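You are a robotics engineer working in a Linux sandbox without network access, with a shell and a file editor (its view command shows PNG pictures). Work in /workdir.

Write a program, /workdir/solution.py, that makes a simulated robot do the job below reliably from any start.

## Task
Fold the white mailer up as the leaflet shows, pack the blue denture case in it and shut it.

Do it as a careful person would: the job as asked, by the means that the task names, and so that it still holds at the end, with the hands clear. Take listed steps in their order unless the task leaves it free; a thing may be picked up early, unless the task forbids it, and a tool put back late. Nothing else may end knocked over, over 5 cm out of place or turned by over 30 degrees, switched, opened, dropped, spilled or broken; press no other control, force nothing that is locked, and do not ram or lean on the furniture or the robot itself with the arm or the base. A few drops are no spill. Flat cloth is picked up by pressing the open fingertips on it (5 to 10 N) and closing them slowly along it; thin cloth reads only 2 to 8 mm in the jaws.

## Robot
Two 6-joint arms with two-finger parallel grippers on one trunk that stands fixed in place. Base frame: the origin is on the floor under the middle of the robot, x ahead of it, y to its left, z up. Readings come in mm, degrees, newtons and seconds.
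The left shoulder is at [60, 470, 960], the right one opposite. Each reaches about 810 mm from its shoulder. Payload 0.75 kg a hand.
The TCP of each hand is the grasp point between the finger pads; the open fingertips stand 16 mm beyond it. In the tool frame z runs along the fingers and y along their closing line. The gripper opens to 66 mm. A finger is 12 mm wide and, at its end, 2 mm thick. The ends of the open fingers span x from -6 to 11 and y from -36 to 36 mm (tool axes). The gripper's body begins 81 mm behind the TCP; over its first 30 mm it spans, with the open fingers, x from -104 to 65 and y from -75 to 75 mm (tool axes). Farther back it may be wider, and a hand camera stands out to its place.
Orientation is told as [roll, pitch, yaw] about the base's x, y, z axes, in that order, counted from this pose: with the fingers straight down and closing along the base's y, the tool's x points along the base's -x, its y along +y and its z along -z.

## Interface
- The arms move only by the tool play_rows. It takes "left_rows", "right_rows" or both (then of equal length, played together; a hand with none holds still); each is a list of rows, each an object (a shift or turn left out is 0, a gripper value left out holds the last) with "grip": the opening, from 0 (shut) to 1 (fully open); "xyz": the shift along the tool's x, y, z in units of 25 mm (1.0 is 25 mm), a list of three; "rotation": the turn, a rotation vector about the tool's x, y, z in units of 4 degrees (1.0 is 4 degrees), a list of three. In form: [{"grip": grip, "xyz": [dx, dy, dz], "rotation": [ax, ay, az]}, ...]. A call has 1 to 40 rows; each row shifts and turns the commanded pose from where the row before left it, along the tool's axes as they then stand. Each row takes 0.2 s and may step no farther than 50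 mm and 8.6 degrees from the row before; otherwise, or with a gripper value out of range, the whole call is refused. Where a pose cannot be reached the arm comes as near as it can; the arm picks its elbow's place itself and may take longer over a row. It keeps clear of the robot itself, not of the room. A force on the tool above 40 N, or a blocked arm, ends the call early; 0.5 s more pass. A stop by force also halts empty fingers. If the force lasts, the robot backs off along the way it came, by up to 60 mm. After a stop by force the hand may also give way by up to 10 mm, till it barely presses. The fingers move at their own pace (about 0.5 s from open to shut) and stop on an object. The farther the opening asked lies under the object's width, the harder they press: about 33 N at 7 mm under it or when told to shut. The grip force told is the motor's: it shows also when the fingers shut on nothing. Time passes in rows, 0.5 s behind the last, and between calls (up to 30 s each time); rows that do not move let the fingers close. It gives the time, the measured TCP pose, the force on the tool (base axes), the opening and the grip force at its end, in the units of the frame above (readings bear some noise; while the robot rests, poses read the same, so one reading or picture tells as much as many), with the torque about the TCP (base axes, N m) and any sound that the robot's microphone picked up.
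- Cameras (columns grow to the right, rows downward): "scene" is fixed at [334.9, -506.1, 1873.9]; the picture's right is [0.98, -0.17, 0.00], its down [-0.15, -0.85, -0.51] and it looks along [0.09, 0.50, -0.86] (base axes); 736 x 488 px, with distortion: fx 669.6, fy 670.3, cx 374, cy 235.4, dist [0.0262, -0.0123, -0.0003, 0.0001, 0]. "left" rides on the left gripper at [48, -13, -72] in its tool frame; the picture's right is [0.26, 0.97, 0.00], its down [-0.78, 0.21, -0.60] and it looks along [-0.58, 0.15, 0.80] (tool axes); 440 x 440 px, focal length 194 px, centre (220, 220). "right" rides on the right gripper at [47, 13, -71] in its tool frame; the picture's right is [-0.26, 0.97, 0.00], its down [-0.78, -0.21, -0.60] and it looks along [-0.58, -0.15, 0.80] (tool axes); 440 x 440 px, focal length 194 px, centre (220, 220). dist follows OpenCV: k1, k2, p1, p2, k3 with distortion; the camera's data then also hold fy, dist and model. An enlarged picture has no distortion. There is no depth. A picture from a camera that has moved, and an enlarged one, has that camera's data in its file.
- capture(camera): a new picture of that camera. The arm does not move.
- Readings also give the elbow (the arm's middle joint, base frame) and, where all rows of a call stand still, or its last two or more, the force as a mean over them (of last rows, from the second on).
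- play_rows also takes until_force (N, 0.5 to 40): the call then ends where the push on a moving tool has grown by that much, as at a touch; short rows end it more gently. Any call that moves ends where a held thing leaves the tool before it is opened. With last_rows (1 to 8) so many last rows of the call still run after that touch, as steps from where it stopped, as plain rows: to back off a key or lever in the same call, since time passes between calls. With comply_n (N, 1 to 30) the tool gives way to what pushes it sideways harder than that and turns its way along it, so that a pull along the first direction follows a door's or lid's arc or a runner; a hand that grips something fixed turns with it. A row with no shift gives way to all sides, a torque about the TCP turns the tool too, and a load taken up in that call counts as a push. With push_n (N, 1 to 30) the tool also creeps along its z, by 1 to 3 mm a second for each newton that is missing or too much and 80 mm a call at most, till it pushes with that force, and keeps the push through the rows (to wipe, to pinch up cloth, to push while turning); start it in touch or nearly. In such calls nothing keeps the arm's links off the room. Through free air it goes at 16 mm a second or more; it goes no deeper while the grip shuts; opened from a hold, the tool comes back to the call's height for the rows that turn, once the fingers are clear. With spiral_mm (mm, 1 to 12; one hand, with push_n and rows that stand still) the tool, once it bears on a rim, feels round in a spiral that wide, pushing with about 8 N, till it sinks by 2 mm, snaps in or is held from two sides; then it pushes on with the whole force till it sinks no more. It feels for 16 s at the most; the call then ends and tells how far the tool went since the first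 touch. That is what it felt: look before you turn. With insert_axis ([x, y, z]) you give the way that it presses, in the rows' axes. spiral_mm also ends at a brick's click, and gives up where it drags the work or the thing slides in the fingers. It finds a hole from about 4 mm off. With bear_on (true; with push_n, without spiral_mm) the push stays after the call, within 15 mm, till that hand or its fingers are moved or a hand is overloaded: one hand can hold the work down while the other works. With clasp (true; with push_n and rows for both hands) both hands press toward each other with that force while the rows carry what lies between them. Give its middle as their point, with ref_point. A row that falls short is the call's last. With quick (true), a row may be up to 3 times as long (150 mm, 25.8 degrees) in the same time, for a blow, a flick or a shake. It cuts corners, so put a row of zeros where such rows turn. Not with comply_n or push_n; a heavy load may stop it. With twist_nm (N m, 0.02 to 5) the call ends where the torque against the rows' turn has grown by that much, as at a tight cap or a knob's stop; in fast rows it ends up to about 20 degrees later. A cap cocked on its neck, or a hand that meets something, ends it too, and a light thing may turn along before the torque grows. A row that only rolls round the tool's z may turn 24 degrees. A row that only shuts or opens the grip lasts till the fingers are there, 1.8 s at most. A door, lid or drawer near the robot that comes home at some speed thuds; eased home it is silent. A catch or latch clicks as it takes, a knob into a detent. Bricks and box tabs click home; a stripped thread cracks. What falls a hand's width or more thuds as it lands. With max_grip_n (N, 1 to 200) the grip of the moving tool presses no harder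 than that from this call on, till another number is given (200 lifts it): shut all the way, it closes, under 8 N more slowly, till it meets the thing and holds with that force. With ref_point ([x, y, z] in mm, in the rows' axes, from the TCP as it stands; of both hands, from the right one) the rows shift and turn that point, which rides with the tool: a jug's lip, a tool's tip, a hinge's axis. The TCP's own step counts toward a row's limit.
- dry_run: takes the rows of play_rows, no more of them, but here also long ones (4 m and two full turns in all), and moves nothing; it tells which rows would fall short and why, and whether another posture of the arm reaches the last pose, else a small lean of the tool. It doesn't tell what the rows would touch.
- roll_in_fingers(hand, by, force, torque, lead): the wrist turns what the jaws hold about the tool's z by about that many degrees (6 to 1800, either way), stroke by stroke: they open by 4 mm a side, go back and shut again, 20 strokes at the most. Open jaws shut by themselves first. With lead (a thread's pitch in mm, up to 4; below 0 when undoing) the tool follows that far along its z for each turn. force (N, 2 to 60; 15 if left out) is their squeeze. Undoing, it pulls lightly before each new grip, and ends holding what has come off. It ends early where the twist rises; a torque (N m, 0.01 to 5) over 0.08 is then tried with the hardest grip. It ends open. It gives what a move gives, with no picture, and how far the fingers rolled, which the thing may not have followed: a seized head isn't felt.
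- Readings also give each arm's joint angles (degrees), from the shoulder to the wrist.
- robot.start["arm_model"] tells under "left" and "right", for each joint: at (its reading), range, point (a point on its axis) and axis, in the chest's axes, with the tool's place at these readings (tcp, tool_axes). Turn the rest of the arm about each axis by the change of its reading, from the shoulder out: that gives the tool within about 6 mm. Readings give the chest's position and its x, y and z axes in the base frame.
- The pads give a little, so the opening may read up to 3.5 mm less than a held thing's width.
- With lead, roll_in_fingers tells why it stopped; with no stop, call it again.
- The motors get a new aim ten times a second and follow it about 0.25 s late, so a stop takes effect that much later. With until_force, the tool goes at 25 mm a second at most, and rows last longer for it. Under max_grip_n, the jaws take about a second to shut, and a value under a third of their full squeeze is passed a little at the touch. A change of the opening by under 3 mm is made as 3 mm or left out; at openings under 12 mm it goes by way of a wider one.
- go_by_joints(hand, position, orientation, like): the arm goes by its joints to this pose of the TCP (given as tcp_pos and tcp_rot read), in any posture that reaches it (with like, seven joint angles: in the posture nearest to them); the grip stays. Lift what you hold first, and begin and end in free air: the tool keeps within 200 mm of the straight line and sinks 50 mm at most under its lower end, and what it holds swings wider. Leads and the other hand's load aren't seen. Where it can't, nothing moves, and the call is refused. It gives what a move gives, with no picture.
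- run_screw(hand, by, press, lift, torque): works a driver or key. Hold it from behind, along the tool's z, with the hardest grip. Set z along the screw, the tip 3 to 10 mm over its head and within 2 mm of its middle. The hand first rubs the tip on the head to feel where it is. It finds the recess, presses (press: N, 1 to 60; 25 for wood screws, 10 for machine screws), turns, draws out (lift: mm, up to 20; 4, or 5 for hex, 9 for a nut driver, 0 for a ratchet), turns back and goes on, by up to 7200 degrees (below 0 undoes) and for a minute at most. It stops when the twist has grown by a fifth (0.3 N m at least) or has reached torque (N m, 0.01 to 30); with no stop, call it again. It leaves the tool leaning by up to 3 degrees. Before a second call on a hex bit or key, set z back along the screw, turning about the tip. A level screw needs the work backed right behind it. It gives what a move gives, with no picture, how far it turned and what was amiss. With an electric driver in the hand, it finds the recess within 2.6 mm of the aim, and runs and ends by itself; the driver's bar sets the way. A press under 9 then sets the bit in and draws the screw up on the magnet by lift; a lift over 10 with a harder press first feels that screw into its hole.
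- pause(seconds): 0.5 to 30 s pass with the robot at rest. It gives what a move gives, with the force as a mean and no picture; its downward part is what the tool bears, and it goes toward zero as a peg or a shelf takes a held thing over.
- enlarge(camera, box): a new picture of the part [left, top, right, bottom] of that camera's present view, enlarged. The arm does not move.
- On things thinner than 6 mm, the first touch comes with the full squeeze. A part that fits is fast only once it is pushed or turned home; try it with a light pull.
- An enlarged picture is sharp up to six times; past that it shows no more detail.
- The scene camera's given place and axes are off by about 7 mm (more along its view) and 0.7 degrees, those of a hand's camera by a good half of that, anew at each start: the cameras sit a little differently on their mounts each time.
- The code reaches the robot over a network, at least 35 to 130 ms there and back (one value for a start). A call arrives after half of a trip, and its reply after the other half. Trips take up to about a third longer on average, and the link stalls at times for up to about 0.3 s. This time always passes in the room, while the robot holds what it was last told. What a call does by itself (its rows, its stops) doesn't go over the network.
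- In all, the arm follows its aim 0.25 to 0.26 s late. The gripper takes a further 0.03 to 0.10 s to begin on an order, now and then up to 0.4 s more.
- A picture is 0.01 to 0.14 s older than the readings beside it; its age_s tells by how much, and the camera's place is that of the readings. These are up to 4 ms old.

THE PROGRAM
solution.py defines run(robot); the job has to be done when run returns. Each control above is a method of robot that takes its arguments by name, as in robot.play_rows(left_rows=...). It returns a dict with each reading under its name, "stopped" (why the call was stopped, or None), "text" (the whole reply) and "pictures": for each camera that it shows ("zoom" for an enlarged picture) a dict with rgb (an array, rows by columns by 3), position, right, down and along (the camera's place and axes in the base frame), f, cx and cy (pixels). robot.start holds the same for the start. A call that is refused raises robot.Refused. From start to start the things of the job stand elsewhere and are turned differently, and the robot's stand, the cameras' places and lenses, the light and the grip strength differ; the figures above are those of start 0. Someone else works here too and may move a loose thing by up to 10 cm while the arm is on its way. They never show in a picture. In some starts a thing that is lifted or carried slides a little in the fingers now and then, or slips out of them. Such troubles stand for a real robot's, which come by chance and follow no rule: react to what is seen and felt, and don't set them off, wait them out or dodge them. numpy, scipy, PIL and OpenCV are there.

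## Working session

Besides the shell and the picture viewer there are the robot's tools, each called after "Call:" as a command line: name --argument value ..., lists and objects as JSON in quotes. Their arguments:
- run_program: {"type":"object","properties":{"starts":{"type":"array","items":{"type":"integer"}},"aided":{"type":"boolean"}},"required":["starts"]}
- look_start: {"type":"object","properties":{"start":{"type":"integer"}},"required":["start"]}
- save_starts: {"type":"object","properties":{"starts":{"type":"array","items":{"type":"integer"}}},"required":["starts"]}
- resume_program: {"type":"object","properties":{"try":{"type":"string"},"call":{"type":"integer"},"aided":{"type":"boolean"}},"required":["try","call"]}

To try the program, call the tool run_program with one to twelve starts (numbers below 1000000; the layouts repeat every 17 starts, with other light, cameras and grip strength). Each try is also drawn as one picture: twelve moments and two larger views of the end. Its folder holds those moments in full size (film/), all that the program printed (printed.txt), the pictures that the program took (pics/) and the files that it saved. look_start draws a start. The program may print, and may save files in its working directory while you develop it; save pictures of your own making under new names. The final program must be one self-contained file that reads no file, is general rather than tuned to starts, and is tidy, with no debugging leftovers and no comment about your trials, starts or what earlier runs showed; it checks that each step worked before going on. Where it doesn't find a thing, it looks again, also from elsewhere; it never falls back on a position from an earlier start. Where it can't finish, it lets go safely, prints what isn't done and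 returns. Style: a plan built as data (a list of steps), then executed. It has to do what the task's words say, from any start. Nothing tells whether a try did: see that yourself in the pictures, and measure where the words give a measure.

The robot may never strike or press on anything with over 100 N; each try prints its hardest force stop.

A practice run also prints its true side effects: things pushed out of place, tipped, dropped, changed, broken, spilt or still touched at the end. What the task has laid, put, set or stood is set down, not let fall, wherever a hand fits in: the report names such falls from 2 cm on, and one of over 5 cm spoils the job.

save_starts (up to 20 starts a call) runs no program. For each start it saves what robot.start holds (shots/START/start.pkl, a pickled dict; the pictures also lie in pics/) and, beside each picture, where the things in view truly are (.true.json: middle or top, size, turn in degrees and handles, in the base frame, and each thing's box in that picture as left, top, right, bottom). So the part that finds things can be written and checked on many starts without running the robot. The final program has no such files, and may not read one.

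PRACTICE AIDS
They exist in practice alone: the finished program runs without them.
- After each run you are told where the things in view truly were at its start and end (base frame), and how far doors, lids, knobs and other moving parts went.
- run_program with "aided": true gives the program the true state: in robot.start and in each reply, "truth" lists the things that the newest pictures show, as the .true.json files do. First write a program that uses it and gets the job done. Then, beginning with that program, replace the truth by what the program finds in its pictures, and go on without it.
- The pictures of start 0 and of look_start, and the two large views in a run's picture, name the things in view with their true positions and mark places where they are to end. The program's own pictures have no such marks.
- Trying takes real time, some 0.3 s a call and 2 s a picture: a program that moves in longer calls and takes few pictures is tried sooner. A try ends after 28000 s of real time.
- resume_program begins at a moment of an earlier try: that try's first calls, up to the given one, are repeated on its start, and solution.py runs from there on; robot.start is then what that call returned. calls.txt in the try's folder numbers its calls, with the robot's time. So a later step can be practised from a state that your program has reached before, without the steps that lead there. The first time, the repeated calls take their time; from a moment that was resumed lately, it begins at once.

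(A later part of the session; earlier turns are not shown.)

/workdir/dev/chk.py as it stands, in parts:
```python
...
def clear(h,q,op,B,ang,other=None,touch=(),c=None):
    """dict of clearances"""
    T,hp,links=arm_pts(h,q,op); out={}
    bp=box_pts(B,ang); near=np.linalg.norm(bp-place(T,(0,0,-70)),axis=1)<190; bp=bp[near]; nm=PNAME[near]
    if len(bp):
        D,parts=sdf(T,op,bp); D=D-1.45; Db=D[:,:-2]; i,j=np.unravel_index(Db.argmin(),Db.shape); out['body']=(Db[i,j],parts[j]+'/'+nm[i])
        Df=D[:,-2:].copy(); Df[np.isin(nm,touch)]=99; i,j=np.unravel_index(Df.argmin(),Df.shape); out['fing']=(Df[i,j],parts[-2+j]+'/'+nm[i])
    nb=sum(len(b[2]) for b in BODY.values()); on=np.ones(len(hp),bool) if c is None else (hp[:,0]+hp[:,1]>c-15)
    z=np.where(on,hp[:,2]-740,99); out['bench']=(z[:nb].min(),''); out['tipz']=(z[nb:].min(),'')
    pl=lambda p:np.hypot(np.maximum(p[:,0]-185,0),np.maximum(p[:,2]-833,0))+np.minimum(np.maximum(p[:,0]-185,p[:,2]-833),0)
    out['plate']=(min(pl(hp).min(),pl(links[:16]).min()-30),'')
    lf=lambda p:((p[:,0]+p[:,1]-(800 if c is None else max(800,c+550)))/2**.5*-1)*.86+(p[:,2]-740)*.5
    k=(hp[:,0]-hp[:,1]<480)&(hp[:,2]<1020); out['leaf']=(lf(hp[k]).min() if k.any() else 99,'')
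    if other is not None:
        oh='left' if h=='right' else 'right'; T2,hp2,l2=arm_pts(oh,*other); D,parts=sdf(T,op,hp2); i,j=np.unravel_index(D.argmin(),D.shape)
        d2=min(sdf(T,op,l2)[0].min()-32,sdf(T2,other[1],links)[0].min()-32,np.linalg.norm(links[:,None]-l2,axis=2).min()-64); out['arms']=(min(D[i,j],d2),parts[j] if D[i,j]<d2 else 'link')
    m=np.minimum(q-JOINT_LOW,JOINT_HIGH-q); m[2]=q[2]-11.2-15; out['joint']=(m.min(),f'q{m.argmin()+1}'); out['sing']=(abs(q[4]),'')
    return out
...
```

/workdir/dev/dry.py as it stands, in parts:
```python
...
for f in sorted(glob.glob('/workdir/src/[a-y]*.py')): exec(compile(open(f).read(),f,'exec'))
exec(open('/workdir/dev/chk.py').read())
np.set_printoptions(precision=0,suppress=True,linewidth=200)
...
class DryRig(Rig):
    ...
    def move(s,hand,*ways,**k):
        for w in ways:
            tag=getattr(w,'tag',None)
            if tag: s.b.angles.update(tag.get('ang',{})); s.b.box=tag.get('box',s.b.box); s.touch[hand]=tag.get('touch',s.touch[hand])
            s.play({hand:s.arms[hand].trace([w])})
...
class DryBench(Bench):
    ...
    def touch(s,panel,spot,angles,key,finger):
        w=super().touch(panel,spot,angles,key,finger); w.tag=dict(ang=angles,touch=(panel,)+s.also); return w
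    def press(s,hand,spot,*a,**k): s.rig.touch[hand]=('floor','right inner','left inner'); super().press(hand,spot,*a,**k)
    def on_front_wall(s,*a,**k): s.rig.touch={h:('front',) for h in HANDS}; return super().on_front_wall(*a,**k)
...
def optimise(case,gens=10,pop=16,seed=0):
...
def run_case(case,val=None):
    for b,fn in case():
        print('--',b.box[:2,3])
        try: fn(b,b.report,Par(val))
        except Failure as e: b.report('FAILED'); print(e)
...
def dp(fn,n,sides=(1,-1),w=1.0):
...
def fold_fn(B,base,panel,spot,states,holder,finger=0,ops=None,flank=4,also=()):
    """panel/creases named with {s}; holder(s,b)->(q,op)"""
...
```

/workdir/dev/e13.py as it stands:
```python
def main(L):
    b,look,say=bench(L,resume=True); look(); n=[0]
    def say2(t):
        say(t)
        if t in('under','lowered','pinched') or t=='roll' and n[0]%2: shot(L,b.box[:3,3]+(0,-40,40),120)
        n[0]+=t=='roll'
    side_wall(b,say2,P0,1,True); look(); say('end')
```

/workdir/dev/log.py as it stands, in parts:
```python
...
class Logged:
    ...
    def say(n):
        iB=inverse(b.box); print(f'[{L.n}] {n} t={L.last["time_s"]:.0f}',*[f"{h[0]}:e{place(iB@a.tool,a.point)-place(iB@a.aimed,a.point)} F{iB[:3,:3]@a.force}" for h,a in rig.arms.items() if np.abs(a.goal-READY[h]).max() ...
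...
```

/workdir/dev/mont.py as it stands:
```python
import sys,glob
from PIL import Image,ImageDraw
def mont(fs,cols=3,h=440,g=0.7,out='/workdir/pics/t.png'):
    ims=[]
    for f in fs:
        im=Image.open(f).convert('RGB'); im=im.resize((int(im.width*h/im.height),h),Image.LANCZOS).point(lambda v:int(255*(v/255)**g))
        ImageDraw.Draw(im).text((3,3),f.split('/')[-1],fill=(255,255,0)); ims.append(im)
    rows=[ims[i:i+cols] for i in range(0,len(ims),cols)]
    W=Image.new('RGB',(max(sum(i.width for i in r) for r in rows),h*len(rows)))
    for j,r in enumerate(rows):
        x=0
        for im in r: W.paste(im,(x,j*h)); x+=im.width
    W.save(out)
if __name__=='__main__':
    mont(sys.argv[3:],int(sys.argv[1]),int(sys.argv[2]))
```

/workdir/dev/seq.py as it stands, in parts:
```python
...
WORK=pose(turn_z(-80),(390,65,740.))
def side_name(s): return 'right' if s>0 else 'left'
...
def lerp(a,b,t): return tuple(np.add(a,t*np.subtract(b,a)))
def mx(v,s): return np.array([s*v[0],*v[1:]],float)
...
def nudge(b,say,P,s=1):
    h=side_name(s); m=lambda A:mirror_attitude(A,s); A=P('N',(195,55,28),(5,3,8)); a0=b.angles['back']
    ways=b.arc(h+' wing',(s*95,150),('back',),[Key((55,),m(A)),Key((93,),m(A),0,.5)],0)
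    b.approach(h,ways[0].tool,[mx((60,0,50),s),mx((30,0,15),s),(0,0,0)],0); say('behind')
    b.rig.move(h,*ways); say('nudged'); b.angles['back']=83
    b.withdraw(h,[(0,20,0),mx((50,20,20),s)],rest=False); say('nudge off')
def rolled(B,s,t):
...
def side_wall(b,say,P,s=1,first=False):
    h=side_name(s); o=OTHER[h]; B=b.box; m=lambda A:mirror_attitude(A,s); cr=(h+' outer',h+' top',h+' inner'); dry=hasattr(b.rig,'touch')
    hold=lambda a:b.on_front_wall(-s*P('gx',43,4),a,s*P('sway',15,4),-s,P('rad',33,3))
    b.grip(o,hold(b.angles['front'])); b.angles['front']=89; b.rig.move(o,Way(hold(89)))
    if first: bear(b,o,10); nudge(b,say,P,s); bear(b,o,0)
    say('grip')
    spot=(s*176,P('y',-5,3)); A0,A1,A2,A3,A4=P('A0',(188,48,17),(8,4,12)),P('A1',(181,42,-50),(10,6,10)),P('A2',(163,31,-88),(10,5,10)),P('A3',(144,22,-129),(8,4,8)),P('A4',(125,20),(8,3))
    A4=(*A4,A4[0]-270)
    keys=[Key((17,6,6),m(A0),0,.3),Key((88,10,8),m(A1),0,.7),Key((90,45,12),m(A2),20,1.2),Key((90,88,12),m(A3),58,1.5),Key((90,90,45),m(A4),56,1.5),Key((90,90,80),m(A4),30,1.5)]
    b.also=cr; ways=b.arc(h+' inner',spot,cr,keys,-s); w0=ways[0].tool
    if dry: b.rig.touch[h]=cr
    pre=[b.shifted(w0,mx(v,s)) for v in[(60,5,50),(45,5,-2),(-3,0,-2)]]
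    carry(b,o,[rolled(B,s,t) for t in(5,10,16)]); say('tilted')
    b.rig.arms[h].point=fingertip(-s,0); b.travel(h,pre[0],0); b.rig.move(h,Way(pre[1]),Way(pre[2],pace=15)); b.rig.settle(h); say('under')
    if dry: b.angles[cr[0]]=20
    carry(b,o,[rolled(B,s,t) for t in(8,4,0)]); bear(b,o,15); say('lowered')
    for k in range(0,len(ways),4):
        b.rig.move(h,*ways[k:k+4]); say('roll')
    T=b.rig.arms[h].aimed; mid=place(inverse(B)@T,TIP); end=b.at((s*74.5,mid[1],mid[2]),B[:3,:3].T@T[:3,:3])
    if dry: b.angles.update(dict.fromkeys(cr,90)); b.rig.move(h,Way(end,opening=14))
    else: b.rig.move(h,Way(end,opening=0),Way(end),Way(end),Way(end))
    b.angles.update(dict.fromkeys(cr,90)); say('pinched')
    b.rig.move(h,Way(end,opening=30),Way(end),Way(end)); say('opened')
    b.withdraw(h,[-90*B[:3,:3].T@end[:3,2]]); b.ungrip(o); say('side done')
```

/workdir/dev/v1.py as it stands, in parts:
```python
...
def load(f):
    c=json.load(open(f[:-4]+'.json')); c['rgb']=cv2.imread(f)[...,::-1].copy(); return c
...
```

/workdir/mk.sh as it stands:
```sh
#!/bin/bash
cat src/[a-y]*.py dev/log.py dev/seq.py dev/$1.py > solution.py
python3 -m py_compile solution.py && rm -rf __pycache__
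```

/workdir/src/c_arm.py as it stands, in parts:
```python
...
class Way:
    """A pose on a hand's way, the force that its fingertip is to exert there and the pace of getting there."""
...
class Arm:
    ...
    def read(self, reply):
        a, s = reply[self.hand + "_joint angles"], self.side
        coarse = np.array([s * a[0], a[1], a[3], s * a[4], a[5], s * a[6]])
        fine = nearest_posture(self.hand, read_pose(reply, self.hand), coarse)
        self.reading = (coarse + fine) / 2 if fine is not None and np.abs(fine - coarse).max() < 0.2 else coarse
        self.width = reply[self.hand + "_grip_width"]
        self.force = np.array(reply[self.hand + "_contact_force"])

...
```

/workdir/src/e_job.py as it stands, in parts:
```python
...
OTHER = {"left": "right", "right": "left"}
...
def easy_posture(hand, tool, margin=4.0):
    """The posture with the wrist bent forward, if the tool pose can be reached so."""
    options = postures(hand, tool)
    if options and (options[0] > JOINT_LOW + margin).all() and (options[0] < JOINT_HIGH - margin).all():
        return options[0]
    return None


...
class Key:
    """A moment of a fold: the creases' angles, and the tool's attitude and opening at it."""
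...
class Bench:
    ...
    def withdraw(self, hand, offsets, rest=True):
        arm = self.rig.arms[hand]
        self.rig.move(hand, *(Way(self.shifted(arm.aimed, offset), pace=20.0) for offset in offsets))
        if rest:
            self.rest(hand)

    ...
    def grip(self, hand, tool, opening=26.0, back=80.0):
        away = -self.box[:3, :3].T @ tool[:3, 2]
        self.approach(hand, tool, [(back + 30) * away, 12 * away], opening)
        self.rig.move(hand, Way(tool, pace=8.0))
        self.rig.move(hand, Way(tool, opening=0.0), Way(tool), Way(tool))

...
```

Call:
resume_program --try "028_start10" --call 187 --aided true

```text
start 10: the program crashed; ended at 383 s after 12 calls; force stops 0; side effects: lab box front is still touched; picture: runs/031_start10/film.png
truly, at the start (base frame, mm): white mailer middle [429.0, 57.0, 741.0], turned -40.0 degrees; blue denture case middle [570.0, -127.0, 754.0], turned 92.0 degrees; white mailer inside top [431.0, 60.0, 743.0], turned -40.0 degrees; white mailer left back ear middle [404.0, 178.0, 741.0], turned to 0.0 degrees (shut 90.0, open 0.0); white mailer left wall top middle [325.0, 144.0, 741.0], turned to 0.0 degrees (shut 90.0, open 0.0); white mailer left outer wall middle [348.0, 125.0, 741.0], turned to -0.0 degrees (shut 90.0, open 0.0); white mailer left inner wall middle [303.0, 163.0, 741.0], turned to 0.0 degrees (shut 90.0, open 0.0); white mailer left lid wing middle [463.0, 231.0, 741.0], turned to 0.0 degrees (shut 90.0, open 0.0); white mailer back wall middle [479.0, 117.0, 741.0], turned to -0.0 degrees (shut 90.0, open 0.0); white mailer left front ear middle [305.0, 61.0, 741.0], turned to -0.0 degrees (shut 90.0, open 0.0); white mailer lid middle [528.0,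 175.0, 741.0], turned to -0.0 degrees (shut 90.0, open 0.0); white mailer front wall middle [379.0, -2.0, 741.0], turned to 0.0 degrees (shut 90.0, open 0.0); white mailer tuck flap middle [575.0, 231.0, 741.0], turned to -0.0 degrees (shut 90.0, open 0.0); white mailer right front ear middle [454.0, -64.0, 741.0], turned to -0.0 degrees (shut 90.0, open 0.0); white mailer right back ear middle [552.0, 53.0, 741.0], turned to 0.0 degrees (shut 90.0, open 0.0); white mailer right lid wing middle [594.0, 120.0, 741.0], turned to 0.0 degrees (shut 90.0, open 0.0)
truly, at the end (base frame, mm): white mailer middle [393.0, 62.0, 742.0], turned -80.0 degrees; blue denture case middle [570.0, -129.0, 754.0], turned 94.0 degrees; white mailer inside top [397.0, 63.0, 743.0], turned -80.0 degrees; white mailer left front ear middle [350.0, 128.0, 767.0], turned to 97.0 degrees (shut 90.0, open 0.0); white mailer front wall middle [341.0, 53.0, 768.0], turned to 88.1 degrees (shut 90.0, open 0.0); white mailer left outer wall middle [374.0, 166.0, 742.0], turned to 0.9 degrees (shut 90.0, open 0.0); white mailer left back ear middle [420.0, 144.0, 773.0], turned to 88.2 degrees (shut 90.0, open 0.0); white mailer left wall top middle [368.0, 195.0, 742.0], turned to 0.1 degrees (shut 90.0, open 0.0); white mailer right front ear middle [376.0, -13.0, 767.0], turned to 99.1 degrees (shut 90.0, open 0.0); white mailer back wall middle [454.0, 73.0, 766.0], turned to 66.4 degrees (shut 90.0, open 0.0); white mailer left inner wall middle [363.0, 223.0, 743.0], turned to -0.0 degrees (shut 90.0, open 0.0); white mailer left lid wing middle [460.0, 162.0, 839.0], turned to 1.5 degrees (shut 90.0, open 0.0); white mailer lid middle [476.0, 77.0, 839.0], turned to 10.0 degrees (shut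 90.0, open 0.0); white mailer right back ear middle [447.0, -4.0, 773.0], turned to 89.2 degrees (shut 90.0, open 0.0); white mailer right outer wall middle [412.0, -41.0, 742.0], turned to 0.9 degrees (shut 90.0, open 0.0); white mailer right wall top middle [417.0, -70.0, 742.0], turned to -0.2 degrees (shut 90.0, open 0.0)
truly, parts that move: white mailer left back ear turns from 90 (shut) to 0 (open) degrees: 0 at the start, 0 to 88.2 on the way, 88.2 at the end; white mailer left wall top turns from 90 (shut) to 0 (open) degrees: 0 at the start, 0 to 0.1 on the way, 0.1 at the end; white mailer left outer wall turns from 90 (shut) to 0 (open) degrees: -0 at the start, -0 to 0.9 on the way, 0.9 at the end; white mailer left inner wall turns from 90 (shut) to 0 (open) degrees: 0 at the start, 0 to 0 on the way, -0 at the end; white mailer left lid wing turns from 90 (shut) to 0 (open) degrees: 0 at the start, 0 to 1.5 on the way, 1.5 at the end; white mailer back wall turns from 90 (shut) to 0 (open) degrees: -0 at the start, -0 to 66.4 on the way, 66.4 at the end; white mailer left front ear turns from 90 (shut) to 0 (open) degrees: -0 at the start, -0 to 97 on the way, 97 at the end; white mailer lid turns from 90 (shut) to 0 (open) degrees: -0 at the start, -0 to 10 on the way, 10 at the end
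Traceback (most recent call last):
  File "solution.py", line 598, in run
    try: main(L)
         ~~~~^^^
  File "solution.py", line 771, in main
    side_wall(b,say2,P0,1,True); look(); say('end')
    ~~~~~~~~~^^^^^^^^^^^^^^^^^^
  File "solution.py", line 745, in side_wall
    if first: bear(b,o,10); nudge(b,say,P,s); bear(b,o,0)
                            ~~~~~^^^^^^^^^^^
  File "solution.py", line 736, in nudge
    b.approach(h,ways[0].tool,[mx((60,0,50),s),mx((30,0,15),s),(0,0,0)],0); say('behind')
    ~~~~~~~~~~^^^^^^^^^^^^^^^^^^^^^^^^^^^^^^^^^^^^^^^^^^^^^^^^^^^^^^^^^^^^
  File "solution.py", line 519, in approach
    self.travel(hand, stops[0], opening)
    ~~~~~~~~~~~^^^^^^^^^^^^^^^^^^^^^^^^^
  File "solution.py", line 512, in travel
    raise Failure(f"the {hand} arm cannot reach its work")
<run_path>.Failure: the right arm cannot reach its work
```

```bash
cd /workdir; cat > dev/d2.py <<'EOF'
exec(open('dev/dry.py').read()); exec(open('dev/seq.py').read())
E={f'{s} {e} ear':90 for s in('left','right') for e in('front','back')}
def holder(s,b):
    o=OTHER[side_name(s)]; return easy_posture(o,b.on_front_wall(-s*43,86,s*15,-s)),0
fn=fold_fn(WORK,dict(front=86,lid=5,**E),'{s} wing',(92,140),[dict(back=56),dict(back=92)],holder,0,None,8)
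dp(fn,2,sides=(1,),w=4); dp(fn,2,sides=(-1,),w=4); dp(fn,2,w=4)
EOF
export OMP_NUM_THREADS=1 OPENBLAS_NUM_THREADS=1; time python3 dev/d2.py
```

```text
dp 3.7 [((165, 80, 40), np.float64(2.2)), ((180, 80, 40), np.float64(0.9))] best each [np.float64(2.2), np.float64(0.0)]
dp 1.0 [((225, 50, 60), np.float64(1.0)), ((225, 50, 60), np.float64(0.0))] best each [np.float64(1.0), np.float64(0.0)]
dp 4.0 [((165, 80, 40), np.float64(2.5)), ((180, 80, 40), np.float64(0.9))] best each [np.float64(2.5), np.float64(0.0)]
real	0m15.706s
user	0m26.237s
sys	0m0.095s
```

```bash
cd /workdir; python3 - <<'EOF'
s=open('dev/seq.py').read()
s=s.replace("A=P('N',(195,55,28),(5,3,8))","A=P('N',(220,50,60),(5,3,8))").replace("(s*95,150),('back',),[Key((55,),m(A))","(s*92,142),('back',),[Key((58,),m(A))")
s=s.replace("[mx((60,0,50),s),mx((30,0,15),s),(0,0,0)],0); say('behind')","[mx((60,-10,50),s),mx((30,0,15),s),(0,0,0)],0); say('behind')").replace("b.withdraw(h,[(0,20,0),mx((50,20,20),s)],rest=False)","b.withdraw(h,[(0,20,0),mx((50,15,20),s)],rest=False)")
open('dev/seq.py','w').write(s)
EOF
cat > dev/d1.py <<'EOF'
exec(open('dev/dry.py').read()); exec(open('dev/seq.py').read())
E={f'{s} {e} ear':90 for s in('left','right') for e in('front','back')}
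def case():
    yield DryBench(WORK,front=80,back=66,lid=5,**E),lambda b,say,P:side_wall(b,say,P,-1,True)
    yield DryBench(WORK,front=88,back=88,lid=5,**E,**{'left outer':90,'left top':90,'left inner':90}),lambda b,say,P:side_wall(b,say,P,1)
run_case(case)
EOF
python3 dev/d1.py | cut -c1-170 | egrep '!|FAIL|cannot'
sed -i 's/side_wall(b,say2,P0,1,True)/side_wall(b,say2,P0,-1,True)/; s/(0,-40,40)/(0,40,40)/' dev/e13.py; ./mk.sh e13
```

```text
behind         l !leaf=10(@43/46) joint=20 sing=38 fing=8 | q [-17.  50.  70. -49.  80.  61.]
nudged         l body=11 fing=8 !leaf=17(@0/9) joint=20 | q [-20.  40.  87. -52.  74.  65.]
roll           l body=15 !fing=0(f-1/left front ear@1/4) !arms=19(rail@3/4) sing=16 | q [-49.  26. 112.   5.  20. 120.]
roll           l body=17 fing=8 plate=35 !arms=17(rail@0/4) sing=21 | q [-51.  29. 111.  22.  24. 100.]
roll           l body=21 fing=6 plate=31 !arms=23(rail@0/4) sing=22 | q [-51.  29. 113.  24.  22.  98.]
pinched        l body=22 !fing=2(f+1/left front ear@0/1) plate=31 arms=28 sing=22 | q [-51.  30. 112.  24.  22.  98.]
roll           r !body=7(cam/tuck@3/4) fing=4 arms=32 sing=34 | q [  51.   39.   83.   24.   34. -142.]
roll           r !body=4(cam/tuck@0/4) !fing=0(f+1/right front ear@1/4) !arms=19(rail@3/4) sing=34 | q [  53.   42.   80.    7.   36. -144.]
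roll           r body=9 fing=4 !arms=17(rail@0/4) sing=36 | q [  56.   44.   80.   -6.   36. -130.]
roll           r body=14 fing=4 !arms=23(rail@0/4) sing=34 | q [  55.   44.   82.   -6.   34. -131.]
pinched        r body=15 !fing=2(f-1/right front ear@0/1) arms=28 sing=35 | q [  55.   45.   81.   -6.   35. -130.]
```

Call:
resume_program --try "028_start10" --call 187 --aided true

```text
start 10: the program crashed; ended at 416 s after 40 calls; force stops 1, the hardest at 54 N; side effects: lab box front is still touched; lab box left inner is still touched; picture: runs/032_start10/film.png
truly, at the start (base frame, mm): white mailer middle [429.0, 57.0, 741.0], turned -40.0 degrees; blue denture case middle [570.0, -127.0, 754.0], turned 92.0 degrees; white mailer inside top [431.0, 60.0, 743.0], turned -40.0 degrees; white mailer left back ear middle [404.0, 178.0, 741.0], turned to 0.0 degrees (shut 90.0, open 0.0); white mailer left wall top middle [325.0, 144.0, 741.0], turned to 0.0 degrees (shut 90.0, open 0.0); white mailer left outer wall middle [348.0, 125.0, 741.0], turned to -0.0 degrees (shut 90.0, open 0.0); white mailer left inner wall middle [303.0, 163.0, 741.0], turned to 0.0 degrees (shut 90.0, open 0.0); white mailer left lid wing middle [463.0, 231.0, 741.0], turned to 0.0 degrees (shut 90.0, open 0.0); white mailer back wall middle [479.0, 117.0, 741.0], turned to -0.0 degrees (shut 90.0, open 0.0); white mailer left front ear middle [305.0, 61.0, 741.0], turned to -0.0 degrees (shut 90.0, open 0.0); white mailer lid middle [528.0, 175.0, 741.0], turned to -0.0 degrees (shut 90.0, open 0.0); white mailer front wall middle [379.0, -2.0, 741.0], turned to 0.0 degrees (shut 90.0, open 0.0); white mailer tuck flap middle [575.0, 231.0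, 741.0], turned to -0.0 degrees (shut 90.0, open 0.0); white mailer right front ear middle [454.0, -64.0, 741.0], turned to -0.0 degrees (shut 90.0, open 0.0); white mailer right back ear middle [552.0, 53.0, 741.0], turned to 0.0 degrees (shut 90.0, open 0.0); white mailer right lid wing middle [594.0, 120.0, 741.0], turned to 0.0 degrees (shut 90.0, open 0.0)
truly, at the end (base frame, mm): white mailer middle [396.0, 59.0, 741.0], turned -80.0 degrees; blue denture case middle [570.0, -129.0, 754.0], turned 94.0 degrees; white mailer inside top [400.0, 59.0, 743.0], turned -80.0 degrees; white mailer left inner wall middle [389.0, 103.0, 792.0], turned to 6.9 degrees (shut 90.0, open 0.0); white mailer right front ear middle [378.0, -17.0, 768.0], turned to 98.9 degrees (shut 90.0, open 0.0); white mailer left wall top middle [384.0, 131.0, 795.0], turned to 87.2 degrees (shut 90.0, open 0.0); white mailer left front ear middle [353.0, 119.0, 768.0], turned to 110.4 degrees (shut 90.0, open 0.0); white mailer front wall middle [344.0, 50.0, 768.0], turned to 85.5 degrees (shut 90.0, open 0.0); white mailer left outer wall middle [383.0, 135.0, 768.0], turned to 91.5 degrees (shut 90.0, open 0.0); white mailer left back ear middle [417.0, 133.0, 769.0], turned to 104.0 degrees (shut 90.0, open 0.0); white mailer right outer wall middle [415.0, -45.0, 742.0], turned to 0.9 degrees (shut 90.0, open 0.0); white mailer left lid wing middle [434.0, 153.0, 845.0], turned to 3.1 degrees (shut 90.0, open 0.0); white mailer right back ear middle [441.0, -10.0, 769.0], turned to 89.1 degrees (shut 90.0, open 0.0); white mailer lid middle [450.0, 68.0, 844.0], turned to 9.8 degrees (shut 90.0, open 0.0); white mailer back wall middle [450.0, 68.0, 768.0], turned to 83.7 degrees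 (shut 90.0, open 0.0); white mailer right wall top middle [420.0, -74.0, 742.0], turned to 1.3 degrees (shut 90.0, open 0.0)
truly, parts that move: white mailer left back ear turns from 90 (shut) to 0 (open) degrees: 0 at the start, 0 to 104 on the way, 104 at the end; white mailer left wall top turns from 90 (shut) to 0 (open) degrees: 0 at the start, 0 to 87.5 on the way, 87.2 at the end; white mailer left outer wall turns from 90 (shut) to 0 (open) degrees: -0 at the start, -0 to 91.5 on the way, 91.5 at the end; white mailer left inner wall turns from 90 (shut) to 0 (open) degrees: 0 at the start, 0 to 13.1 on the way, 6.9 at the end; white mailer left lid wing turns from 90 (shut) to 0 (open) degrees: 0 at the start, 0 to 4.2 on the way, 3.1 at the end; white mailer back wall turns from 90 (shut) to 0 (open) degrees: -0 at the start, -0 to 92.7 on the way, 83.7 at the end; white mailer left front ear turns from 90 (shut) to 0 (open) degrees: -0 at the start, -0 to 110.4 on the way, 110.4 at the end; white mailer lid turns from 90 (shut) to 0 (open) degrees: -0 at the start, -0 to 10 on the way, 9.8 at the end
.2  2. ] F[-0.2  1.1 -3.6] r:e[3.4 1.6 0.6] F[-3.2  1.9 13.9] [397.0, 59.0, 742.0] y-80.0 t0 bw=82 fw=86 lbe=88 lfe=97 liw=7 llw=3 low=15 lwt=8 lid=10 rbe=89 rfe=99 riw=1 row=1 rwt=1
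[31] roll t=406 l:e[ 0.1 -0.6  2. ] F[-0.2  0.6 -2.2] r:e[3.7 1.7 0.6] F[-2.8  0.2 14.4] [396.0, 59.0, 742.0] y-80.0 t1 bw=82 fw=87 lbe=88 lfe=97 liw=8 llw=3 low=37 lwt=9 lid=10 rbe=89 rfe=99 riw=1 row=1 rwt=1
[32] roll t=408 l:e[0.4 0.7 3.2] F[-1.8 -0.5 -2. ] r:e[3.6 1.1 0.3] F[-2.2  1.9 14.1] [396.0, 59.0, 742.0] y-80.0 t0 bw=81 fw=86 lbe=88 lfe=97 liw=8 llw=3 low=71 lwt=8 lid=10 rbe=89 rfe=99 riw=1 row=1 rwt=1
[34] roll t=410 l:e[1.1 0.  3.4] F[-3.5 -1.5  2.3] r:e[3.8 1.1 0.3] F[-2.8  0.9 14.4] [396.0, 59.0, 742.0] y-80.0 t0 bw=81 fw=86 lbe=92 lfe=97 liw=12 llw=3 low=91 lwt=14 lid=10 rbe=89 rfe=99 riw=1 row=1 rwt=1
[35] roll t=412 l:e[1.9 0.1 5.7] F[-3.5 -1.1  3.9] r:e[3.7 1.2 0.8] F[-2.9  1.5 14. ] [396.0, 59.0, 742.0] y-80.0 t0 bw=81 fw=86 lbe=92 lfe=98 liw=13 llw=3 low=91 lwt=45 lid=10 rbe=89 rfe=99 riw=1 row=1 rwt=1
[37] roll t=413 l:e[ 21.2 -12.3  25.2] F[ -2.2 -10.3  22.5] r:e[3.7 1.3 0.2] F[-3.9  1.8 13.9] [396.0, 59.0, 741.0] y-80.0 t0 bw=82 fw=86 lbe=90 lfe=97 liw=10 llw=3 low=85 lwt=88 lid=10 rbe=89 rfe=99 riw=1 row=1 rwt=1
[38] roll t=415 l:e[34.3 -9.5 41.2] F[ -1.2 -11.   33.3] r:e[3.8 1.4 0.2] F[-3.8  1.7 12.6] [396.0, 59.0, 741.0] y-80.0 t0 bw=83 fw=86 lbe=99 lfe=97 liw=12 llw=3 low=89 lwt=87 lid=10 rbe=89 rfe=99 riw=1 row=1 rwt=1
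   >> 40 ['stopped in row 3 (left hand): the force on the tool passed its limit at 54 N (the readings are from after the stop); the commanded pose is now the measured one']
Traceback (most recent call last):
  File "solution.py", line 598, in run
    try: main(L)
         ~~~~^^^
  File "solution.py", line 771, in main
    side_wall(b,say2,P0,-1,True); look(); say('end')
    ~~~~~~~~~^^^^^^^^^^^^^^^^^^^
  File "solution.py", line 758, in side_wall
    b.rig.move(h,*ways[k:k+4]); say('roll')
    ~~~~~~~~~~^^^^^^^^^^^^^^^^
  File "solution.py", line 420, in move
    self.play({hand: self.arms[hand].trace(ways)}, **options)
    ~~~~~~~~~^^^^^^^^^^^^^^^^^^^^^^^^^^^^^^^^^^^^^^^^^^^^^^^^
  File "solution.py", line 417, in play
    raise Failure("an arm was stopped on its way")
<run_path>.Failure: an arm was stopped on its way
```

```bash
cd /workdir; cut -c1-230 runs/032_start10/printed.txt | head -7; python3 - <<'EOF'
import pickle
for e in pickle.load(open('runs/032_start10/log.pkl','rb')):
    if e['n']>33 and 'left_grip_width' in e['reply']: print(e['n'],e['reply']['left_grip_width'],e['reply']['left_grasp_force'])
EOF
python3 dev/mont.py 2 400 $(ls runs/032_start10/pics/*zoom.png | tail -2) runs/032_start10/film/1[01]*
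```

```text
[17] behind t=389 l:e[-1.5  0.3  0.1] F[-2.1 -5.   1.7] r:e[2.4 1.3 1. ] F[ 1.6 -3.5 10.7] [394.0, 60.0, 742.0] y-80.0 t0 bw=67 fw=89 lbe=88 lfe=97 llw=2 low=1 lid=10 rbe=89 rfe=99 row=1
[18] nudged t=392 l:e[-1.4 -0.6 -1.3] F[ 2.   4.9 -1.8] r:e[2.6 1.  0.5] F[ 1.1 -3.3 10.7] [394.0, 60.0, 742.0] y-80.0 t0 bw=93 fw=89 lbe=88 lfe=97 llw=4 low=1 lid=10 rbe=89 rfe=99 row=1
[19] nudge off t=393 l:e[-0.1 -3.2 -2.2] F[ 2.4  3.9 -2.5] r:e[2.7 1.2 0.5] F[ 1.5 -2.4 11.2] [394.0, 60.0, 742.0] y-80.0 t0 bw=84 fw=89 lbe=88 lfe=97 llw=3 low=1 lid=10 rbe=89 rfe=99 row=1
[20] grip t=394 l:e[-0.7 -3.9 -2.4] F[ 1.7  4.2 -1.3] r:e[0.3 2.3 1. ] F[ 1.1 -0.4  0.7] [395.0, 62.0, 742.0] y-80.0 t1 bw=83 fw=88 lbe=88 lfe=97 llw=3 low=1 lid=10 rbe=89 rfe=99 row=1
[21] tilted t=395 l:e[-0.1 -3.5 -3.1] F[ 1.3  4.4 -0.1] r:e[-1.9  1.4  3.3] F[-4.1  5.1 -1.9] [398.0, 61.0, 772.0] y-81.0 t16 bw=82 fw=90 lbe=88 lfe=97 llw=3 low=1 lid=10 rbe=89 rfe=99 riw=2 row=8 rwt=3
[26] under t=402 l:e[-0.7 -1.2  1.8] F[ 1.3  1.3 -2.5] r:e[-1.6  0.5  4.1] F[-1.5  2.3 -1.4] [397.0, 60.0, 773.0] y-81.0 t16 bw=82 fw=89 lbe=88 lfe=97 llw=3 low=1 lid=10 rbe=89 rfe=99 riw=2 row=8 rwt=3
[29] lowered t=404 l:e[-0.4 -1.2  2. ] F[-0.2  1.1 -3.6] r:e[3.4 1.6 0.6] F[-3.2  1.9 13.9] [397.0, 59.0, 742.0] y-80.0 t0 bw=82 fw=86 lbe=88 lfe=97 liw=7 llw=3 low=15 lwt=8 lid=10 rbe=89 rfe=99 riw=1 row=1 rwt=1
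34 7.2 0.0
35 27.4 1.0
37 56.2 0.1
38 55.6 0.1
40 42.8 0.1
```

View /workdir/pics/t.png

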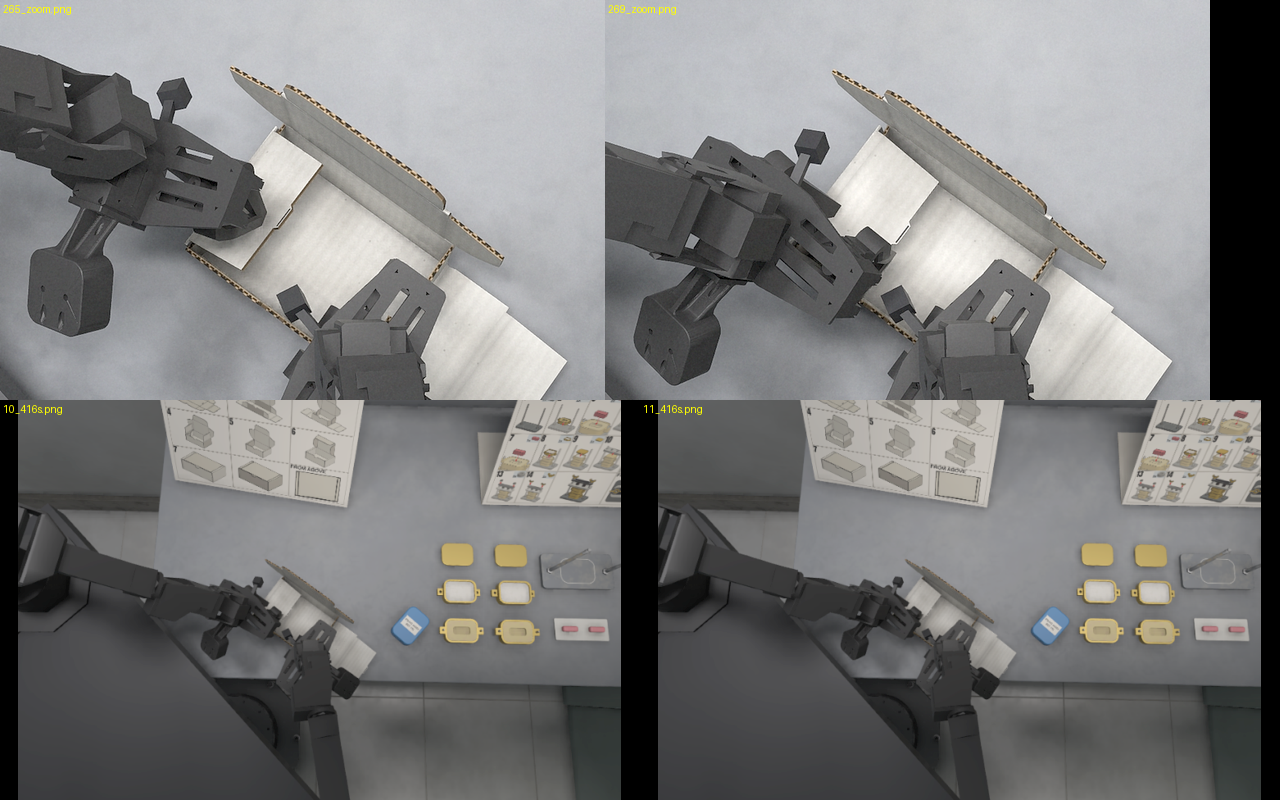

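```bash
cd /workdir; python3 - <<'EOF'
s=open('dev/chk.py').read()
s=s.replace("Df=D[:,-2:].copy(); Df[np.isin(nm,touch)]=99;","Df=D[:,-2:].copy(); only=[t for t in touch if isinstance(t,int)]; mk=np.isin(nm,[t for t in touch if isinstance(t,str)])\n        if only and op>12: Df[mk,(only[0]+1)//2]=99\n        else: Df[mk]=99\n        None;")
open('dev/chk.py','w').write(s)
s=open('dev/dry.py').read()
s=s.replace("w.tag=dict(ang=angles,touch=(panel,)+s.also)","w.tag=dict(ang=angles,touch=(panel,)+s.also+((finger,) if finger else ()))")
open('dev/dry.py','w').write(s)
s=open('dev/seq.py').read()
s=s.replace("Key((90,45,12),m(A2),20,1.2),Key((90,88,12),m(A3),58,1.5),Key((90,90,45),m(A4),56,1.5),Key((90,90,80),m(A4),30,1.5)]","Key((90,20,12),m(lerp(A1,A2,.4)),0,1.2),Key((90,55,12),m(A2),66,1.2),Key((90,88,12),m(A3),66,1.5),Key((90,90,45),m(A4),60,1.5),Key((90,90,80),m(A4),34,1.5)]")
s=s.replace("P('A2',(163,31,-88),(10,5,10)),P('A3',(144,22,-129),(8,4,8))","P('A2',(150,28,-105),(10,5,10)),P('A3',(130,20,-140),(8,4,8))")
open('dev/seq.py','w').write(s)
EOF
python3 dev/d1.py | cut -c1-170 | egrep '!|FAIL|cannot'
```

```text
behind         l !leaf=10(@43/46) joint=20 sing=38 fing=8 | q [-17.  50.  70. -49.  80.  61.]
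nudged         l body=11 fing=8 !leaf=17(@0/9) joint=20 | q [-20.  40.  87. -52.  74.  65.]
roll           l body=18 !fing=1(f-1/left outer@2/4) arms=30 !sing=12(@2/4) | q [-48.  21. 119.  -4.  12. 111.]
roll           l body=20 fing=8 plate=43 !arms=15(rail@3/4) sing=15 | q [-51.  26. 110.  16.  26. 105.]
roll           l body=21 fing=8 plate=35 !arms=16(rail@0/4) sing=24 | q [-51.  29. 111.  22.  24. 100.]
pinched        l body=22 !fing=1(f-1/left outer@0/1) plate=31 arms=28 sing=22 | q [-51.  30. 112.  24.  22.  98.]
roll           r body=15 !fing=1(f+1/right outer@2/4) arms=30 sing=29 | q [  52.   37.   88.   18.   29. -137.]
roll           r body=10 fing=4 !arms=15(rail@3/4) sing=31 | q [  55.   42.   79.   -3.   39. -133.]
roll           r body=13 fing=4 !arms=16(rail@0/4) sing=36 | q [  55.   44.   80.   -6.   36. -130.]
pinched        r body=15 !fing=1(f+1/right outer@0/1) arms=28 sing=35 | q [  55.   45.   81.   -6.   35. -130.]
```

```bash
cd /workdir; sed -i "s/spot=(s\*176,P('y',-5,3))/spot=(s*171,P('y',-5,3))/" dev/seq.py; python3 - <<'EOF'
s=open('/workdir/dev/d1.py').read()
s=s.replace("side_wall(b,say,P,-1,True)","side_wall(b,say,P,-1)").replace("front=80,back=66","front=80,back=84").replace("run_case(case)","WANT['fing']=6; optimise(case,gens=10,pop=16)")
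open('/workdir/dev/d1.py','w').write(s)
EOF
export OMP_NUM_THREADS=1 OPENBLAS_NUM_THREADS=1; python3 dev/d1.py | cut -c1-200 | egrep 'cost|!|FAIL|cannot'
```

```text
cost 4.92 -> 2.26 {'gx': 40, 'sway': 23, 'rad': 37, 'y': -6, 'A0': [177, 43, 13], 'A1': [187, 34, -59], 'A2': [147, 24, -118], 'A3': [137, 22, -138], 'A4': [121, 18]}
roll           l body=14 !fing=5(f-1/left inner@0/4) arms=35 sing=18 | q [-48.  21. 117.   1.  19. 117.]
pinched        l body=20 !fing=1(f-1/left outer@0/1) plate=36 arms=34 sing=27 | q [-51.  30. 110.  20.  27. 102.]
grip           l sing=23 !fing=5(f-1/left top@29/30) | q [ -49.   27.  112.  -27.   24. -125.]
tilted         l !fing=4(f-1/left top@2/4) sing=25 | q [-39.  24. 117. -66.  31. -85.]
under          r sing=43 !fing=5(OTHER f-1/left top@0/23) | q [  31.   41.   99.   68.   43. -108.]
lowered        l body=19 !fing=5(f-1/left inner@1/5) sing=24 | q [ -49.   27.  112.  -27.   24. -125.]
roll           r !fing=5(OTHER f-1/left top@0/7) sing=43 | q [  33.   36.   95.   56.   46. -118.]
roll           r !fing=5(OTHER f-1/left top@0/8) | q [  40.   37.   84.   44.   51. -135.]
roll           r body=8 !fing=5(OTHER f-1/left top@0/8) arms=63 sing=43 | q [  48.   38.   81.   31.   43. -146.]
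roll           r body=9 !fing=5(OTHER f-1/left top@0/4) arms=35 sing=34 | q [  52.   38.   85.   11.   34. -141.]
roll           r body=8 !fing=5(OTHER f-1/left top@0/4) arms=34 sing=34 | q [  54.   41.   82.    2.   35. -143.]
roll           r body=10 !fing=5(OTHER f-1/left top@0/4) arms=33 sing=36 | q [  56.   44.   79.   -7.   40. -130.]
roll           r body=14 !fing=5(OTHER f-1/left top@0/4) arms=35 sing=39 | q [  55.   44.   80.   -7.   39. -130.]
pinched        r body=14 !fing=1(f+1/right outer@0/1) arms=34 sing=40 | q [  56.   45.   78.   -7.   40. -130.]
opened         r body=14 !fing=5(OTHER f-1/left top@0/3) arms=34 sing=40 | q [  56.   45.   78.   -7.   40. -130.]
side done      l body=17 !fing=5(f-1/left top@29/56) arms=34 sing=24 | q [-25. -22. 112.   0.  75.   0.]
```

```bash
cd /workdir; python3 - <<'EOF'
s=open('dev/seq.py').read()
s=s.replace("P('gx',43,4),a,s*P('sway',15,4),-s,P('rad',33,3)","P('gx',40,4),a,s*P('sway',21,4),-s,P('rad',35,3)")
s=s.replace("P('A0',(188,48,17),(8,4,12)),P('A1',(181,42,-50),(10,6,10)),P('A2',(150,28,-105),(10,5,10)),P('A3',(130,20,-140),(8,4,8)),P('A4',(125,20),(8,3))","P('A0',(182,46,13),(8,4,12)),P('A1',(187,36,-59),(10,6,10)),P('A2',(147,24,-118),(10,5,10)),P('A3',(137,22,-138),(8,4,8)),P('A4',(121,18),(8,3))")
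s=s.replace("b.grip(o,hold(b.angles['front'])); b.angles['front']=89; b.rig.move(o,Way(hold(89)))","b.grip(o,hold(b.angles['front'])); b.angles['front']=89; b.rig.move(o,Way(hold(89)))")
open('dev/seq.py','w').write(s)
EOF
./mk.sh e13
```

```text
(no output)
```

Call:
resume_program --try "028_start10" --call 187 --aided true

```text
start 10: the program ran to its end; ended at 432 s after 49 calls; force stops 0; side effects: none; picture: runs/033_start10/film.png
truly, at the start (base frame, mm): white mailer middle [429.0, 57.0, 741.0], turned -40.0 degrees; blue denture case middle [570.0, -127.0, 754.0], turned 92.0 degrees; white mailer inside top [431.0, 60.0, 743.0], turned -40.0 degrees; white mailer left back ear middle [404.0, 178.0, 741.0], turned to 0.0 degrees (shut 90.0, open 0.0); white mailer left wall top middle [325.0, 144.0, 741.0], turned to 0.0 degrees (shut 90.0, open 0.0); white mailer left outer wall middle [348.0, 125.0, 741.0], turned to -0.0 degrees (shut 90.0, open 0.0); white mailer left inner wall middle [303.0, 163.0, 741.0], turned to 0.0 degrees (shut 90.0, open 0.0); white mailer left lid wing middle [463.0, 231.0, 741.0], turned to 0.0 degrees (shut 90.0, open 0.0); white mailer back wall middle [479.0, 117.0, 741.0], turned to -0.0 degrees (shut 90.0, open 0.0); white mailer left front ear middle [305.0, 61.0, 741.0], turned to -0.0 degrees (shut 90.0, open 0.0); white mailer lid middle [528.0, 175.0, 741.0], turned to -0.0 degrees (shut 90.0, open 0.0); white mailer front wall middle [379.0, -2.0, 741.0], turned to 0.0 degrees (shut 90.0, open 0.0); white mailer tuck flap middle [575.0, 231.0, 741.0], turned to -0.0 degrees (shut 90.0, open 0.0); white mailer right front ear middle [454.0, -64.0, 741.0], turned to -0.0 degrees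 (shut 90.0, open 0.0); white mailer right back ear middle [552.0, 53.0, 741.0], turned to 0.0 degrees (shut 90.0, open 0.0); white mailer right lid wing middle [594.0, 120.0, 741.0], turned to 0.0 degrees (shut 90.0, open 0.0)
truly, at the end (base frame, mm): white mailer middle [389.0, 62.0, 741.0], turned -78.0 degrees; blue denture case middle [570.0, -129.0, 754.0], turned 94.0 degrees; white mailer inside top [393.0, 63.0, 743.0], turned -78.0 degrees; white mailer left lid wing middle [427.0, 158.0, 845.0], turned to 2.5 degrees (shut 90.0, open 0.0); white mailer left inner wall middle [370.0, 152.0, 805.0], turned to 45.6 degrees (shut 90.0, open 0.0); white mailer tuck flap middle [443.0, 74.0, 916.0], turned to 0.0 degrees (shut 90.0, open 0.0); white mailer left wall top middle [366.0, 172.0, 785.0], turned to 46.0 degrees (shut 90.0, open 0.0); white mailer left outer wall middle [369.0, 155.0, 762.0], turned to 49.6 degrees (shut 90.0, open 0.0); white mailer left back ear middle [405.0, 143.0, 770.0], turned to 86.9 degrees (shut 90.0, open 0.0); white mailer left front ear middle [341.0, 129.0, 770.0], turned to 89.3 degrees (shut 90.0, open 0.0); white mailer lid middle [445.0, 74.0, 844.0], turned to 9.7 degrees (shut 90.0, open 0.0); leaflet middle [621.0, 400.0, 873.0], turned -53.0 degrees; white mailer back wall middle [443.0, 74.0, 768.0], turned to 81.9 degrees (shut 90.0, open 0.0); white mailer front wall middle [335.0, 50.0, 767.0], turned to 81.4 degrees (shut 90.0, open 0.0); white mailer right inner wall middle [423.0, -98.0, 744.0], turned to 1.4 degrees (shut 90.0, open 0.0); white mailer right lid wing middle [463.0, -10.0, 845.0], turned to 0.0 degrees (shut 90.0, open 0.0)
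truly, parts that move: white mailer left back ear turns from 90 (shut) to 0 (open) degrees: 0 at the start, 0 to 92 on the way, 86.9 at the end; white mailer left wall top turns from 90 (shut) to 0 (open) degrees: 0 at the start, 0 to 85.6 on the way, 46 at the end; white mailer left outer wall turns from 90 (shut) to 0 (open) degrees: -0 at the start, -0 to 90.7 on the way, 49.6 at the end; white mailer left inner wall turns from 90 (shut) to 0 (open) degrees: 0 at the start, 0 to 89.9 on the way, 45.6 at the end; white mailer left lid wing turns from 90 (shut) to 0 (open) degrees: 0 at the start, 0 to 2.5 on the way, 2.5 at the end; white mailer back wall turns from 90 (shut) to 0 (open) degrees: -0 at the start, -0 to 92 on the way, 81.9 at the end; white mailer left front ear turns from 90 (shut) to 0 (open) degrees: -0 at the start, -0 to 97.2 on the way, 89.3 at the end; white mailer lid turns from 90 (shut) to 0 (open) degrees: -0 at the start, -0 to 10 on the way, 9.7 at the end
fw=91 lbe=88 lfe=97 llw=2 low=1 lid=10 rbe=89 rfe=99 riw=2 row=8 rwt=3
[29] lowered t=403 l:e[ 0.2 -2.4  0.7] F[0.6 0.2 0.2] r:e[ 6.9 -2.  -2.2] F[-1.2 -1.1 15.7] [393.0, 58.0, 742.0] y-81.0 t0 bw=82 fw=87 lbe=88 lfe=97 liw=7 llw=2 low=15 lwt=8 lid=10 rbe=89 rfe=99 riw=1 row=1 rwt=1
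[31] roll t=405 l:e[-0.9  0.3  0.3] F[-1.2  0.1 -2. ] r:e[ 6.7 -2.2 -2. ] F[-1.1 -2.  16. ] [393.0, 58.0, 743.0] y-80.0 t1 bw=82 fw=88 lbe=88 lfe=97 liw=8 llw=2 low=36 lwt=10 lid=10 rbe=89 rfe=99 riw=1 row=1 rwt=1
[32] roll t=407 l:e[-0.9  0.8 -0.9] F[-3.1 -2.5  0.7] r:e[ 6.9 -2.1 -2.1] F[-1.9 -0.7 15.2] [392.0, 58.0, 742.0] y-80.0 t0 bw=81 fw=87 lbe=88 lfe=97 liw=7 llw=2 low=71 lwt=8 lid=10 rbe=89 rfe=99 riw=1 row=1 rwt=1
[34] roll t=410 l:e[-2.4  0.5 -1.2] F[-3.6  0.1 -1.2] r:e[ 6.9 -2.1 -2.1] F[-1.  -1.4 15.6] [392.0, 58.0, 742.0] y-80.0 t0 bw=81 fw=87 lbe=92 lfe=97 liw=11 llw=2 low=91 lwt=14 lid=10 rbe=89 rfe=99 riw=1 row=1 rwt=1
[35] roll t=411 l:e[2.4 0.2 1.9] F[-3.1 -1.4  4.1] r:e[ 7.  -2.2 -2.1] F[-1.5 -0.4 14.9] [393.0, 58.0, 741.0] y-80.0 t0 bw=81 fw=87 lbe=92 lfe=97 liw=13 llw=2 low=91 lwt=51 lid=10 rbe=89 rfe=99 riw=1 row=1 rwt=1
[37] roll t=413 l:e[-1.4  0.3  0.2] F[-2.9 -1.5  4.2] r:e[ 7.2 -2.2 -2.1] F[-1.6 -0.7 16.3] [393.0, 58.0, 741.0] y-80.0 t0 bw=81 fw=87 lbe=89 lfe=97 liw=19 llw=2 low=86 lwt=86 lid=10 rbe=89 rfe=99 riw=1 row=1 rwt=1
[38] roll t=414 l:e[-3.4  0.7 -0.7] F[-1.2 -0.7  3.8] r:e[ 7.2 -2.2 -2.1] F[-1.8 -0.7 14.6] [393.0, 58.0, 741.0] y-80.0 t0 bw=82 fw=87 lbe=89 lfe=92 liw=57 llw=2 low=88 lwt=85 lid=10 rbe=89 rfe=99 riw=1 row=1 rwt=1
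[40] roll t=415 l:e[ 2.4 -0.4  4.3] F[ 6.1  0.1 -0.1] r:e[ 7.1 -2.2 -2.2] F[-0.8 -1.1 16.9] [392.0, 59.0, 741.0] y-80.0 t0 bw=82 fw=87 lbe=89 lfe=89 liw=84 llw=2 low=89 lwt=83 lid=10 rbe=89 rfe=99 riw=1 row=1 rwt=1
[41] pinched t=417 l:e[ 1.2 -3.3  5.4] F[-8.4 -5.7 11.5] r:e[ 4.9 -3.5 -2.3] F[-2.7 -1.2 13.4] [390.0, 62.0, 741.0] y-78.0 t0 bw=82 fw=86 lbe=89 lfe=89 liw=90 llw=2 low=89 lwt=79 lid=10 rbe=89 rfe=99 riw=1 row=1 rwt=1
[43] opened t=418 l:e[ 1.8 -3.1  1.6] F[-1.3 -1.8  2.2] r:e[ 4.9 -3.8 -2.3] F[-2.3  0.1 14.6] [390.0, 62.0, 742.0] y-78.0 t0 bw=82 fw=86 lbe=89 lfe=89 liw=81 llw=2 low=88 lwt=78 lid=10 rbe=89 rfe=99 riw=1 row=1 rwt=1
[48] side done t=432 [389.0, 62.0, 741.0] y-78.0 t0 bw=82 fw=81 lbe=87 lfe=89 liw=46 llw=2 low=50 lwt=46 lid=10 rbe=89 rfe=97 riw=1 row=1 rwt=1
[49] end t=432 [389.0, 62.0, 741.0] y-78.0 t0 bw=82 fw=81 lbe=87 lfe=89 liw=46 llw=2 low=50 lwt=46 lid=10 rbe=89 rfe=97 riw=1 row=1 rwt=1
```

```bash
cd /workdir; python3 - <<'EOF'
import pickle
for e in pickle.load(open('runs/033_start10/log.pkl','rb')):
    if 36<e['n']<45 and 'left_grip_width' in e['reply']: print(e['n'],e['reply']['left_grip_width'],e['reply']['left_grasp_force'],e['reply']['left_moment'])
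    if e['n']==41:
        print(e['reply']['text'][-300:])
        for t in e['reply']['truth']:
            if 'left' in t['name']: print({k:v for k,v in t.items() if k not in('box',)})
EOF
python3 dev/mont.py 2 480 $(ls runs/033_start10/pics/*zoom.png | tail -2)
```

```text
37 65.7 0.3 [-0.07, 0.04, 0.0]
38 61.3 1.1 [-0.14, -0.01, -0.02]
40 34.6 1.7 [-0.03, 0.01, 0.03]
41 14.7 25.2 [-0.09, 0.0, 0.06]

right_grasp_force: 24.9
right_joint angles: [54.0, 43.3, 0.0, 79.1, 16.9, 45.9, 120.2]
right_elbow: [206.9, -267.9, 1137.1]
left joints allow a turn about the tool's z of: [70.0, -280.0]
chest position: [-0.3, 0.1, 960.0]
chest axes: [[1.0, 0.0, 0.0004], [0.0, 1.0, -0.0001], [-0.0004, 0.0001, 1.0]]
{'name': 'white mailer left inner wall', 'centre': [376.0, 128.0, 771.0], 'handles': [[377.0, 124.0, 753.0]], 'moves': 'turns', 'axis': [0.98, 0.2, 0.0], 'pivot': [375.0, 133.0, 796.0], 'now': 89.8, 'shut_open': [90.0, 0.0]}
{'name': 'white mailer left outer wall', 'centre': [374.0, 139.0, 768.0], 'moves': 'turns', 'axis': [0.98, 0.2, 0.0], 'pivot': [374.0, 138.0, 741.0], 'now': 88.9, 'shut_open': [90.0, 0.0]}
{'name': 'white mailer left wall top', 'centre': [374.0, 136.0, 795.0], 'moves': 'turns', 'axis': [0.98, 0.2, 0.0], 'pivot': [374.0, 140.0, 794.0], 'now': 78.9, 'shut_open': [90.0, 0.0]}
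{'name': 'white mailer left front ear', 'centre': [344.0, 129.0, 768.0], 'handles': [[361.0, 133.0, 766.0]], 'moves': 'turns', 'axis': [0.08, 0.02, -1.0], 'pivot': [322.0, 124.0, 769.0], 'now': 89.3, 'shut_open': [90.0, 0.0]}
{'name': 'white mailer left back ear', 'centre': [407.0, 142.0, 769.0], 'handles': [[389.0, 139.0, 768.0]], 'moves': 'turns', 'axis': [0.14, 0.03, 0.99], 'pivot': [429.0, 146.0, 768.0], 'now': 89.2, 'shut_open': [90.0, 0.0]}
{'name': 'white mailer left lid wing', 'centre': [428.0, 157.0, 844.0], 'handles': [[423.0, 174.0, 855.0]], 'moves': 'turns', 'axis': [-0.03, -0.01, 1.0], 'pivot': [432.0, 139.0, 842.0], 'now': 2.5, 'shut_open': [90.0, 0.0]}
43 29.8 0.0 [0.03, 0.04, 0.02]
44 29.7 0.2 [-0.03, -0.04, 0.01]
```

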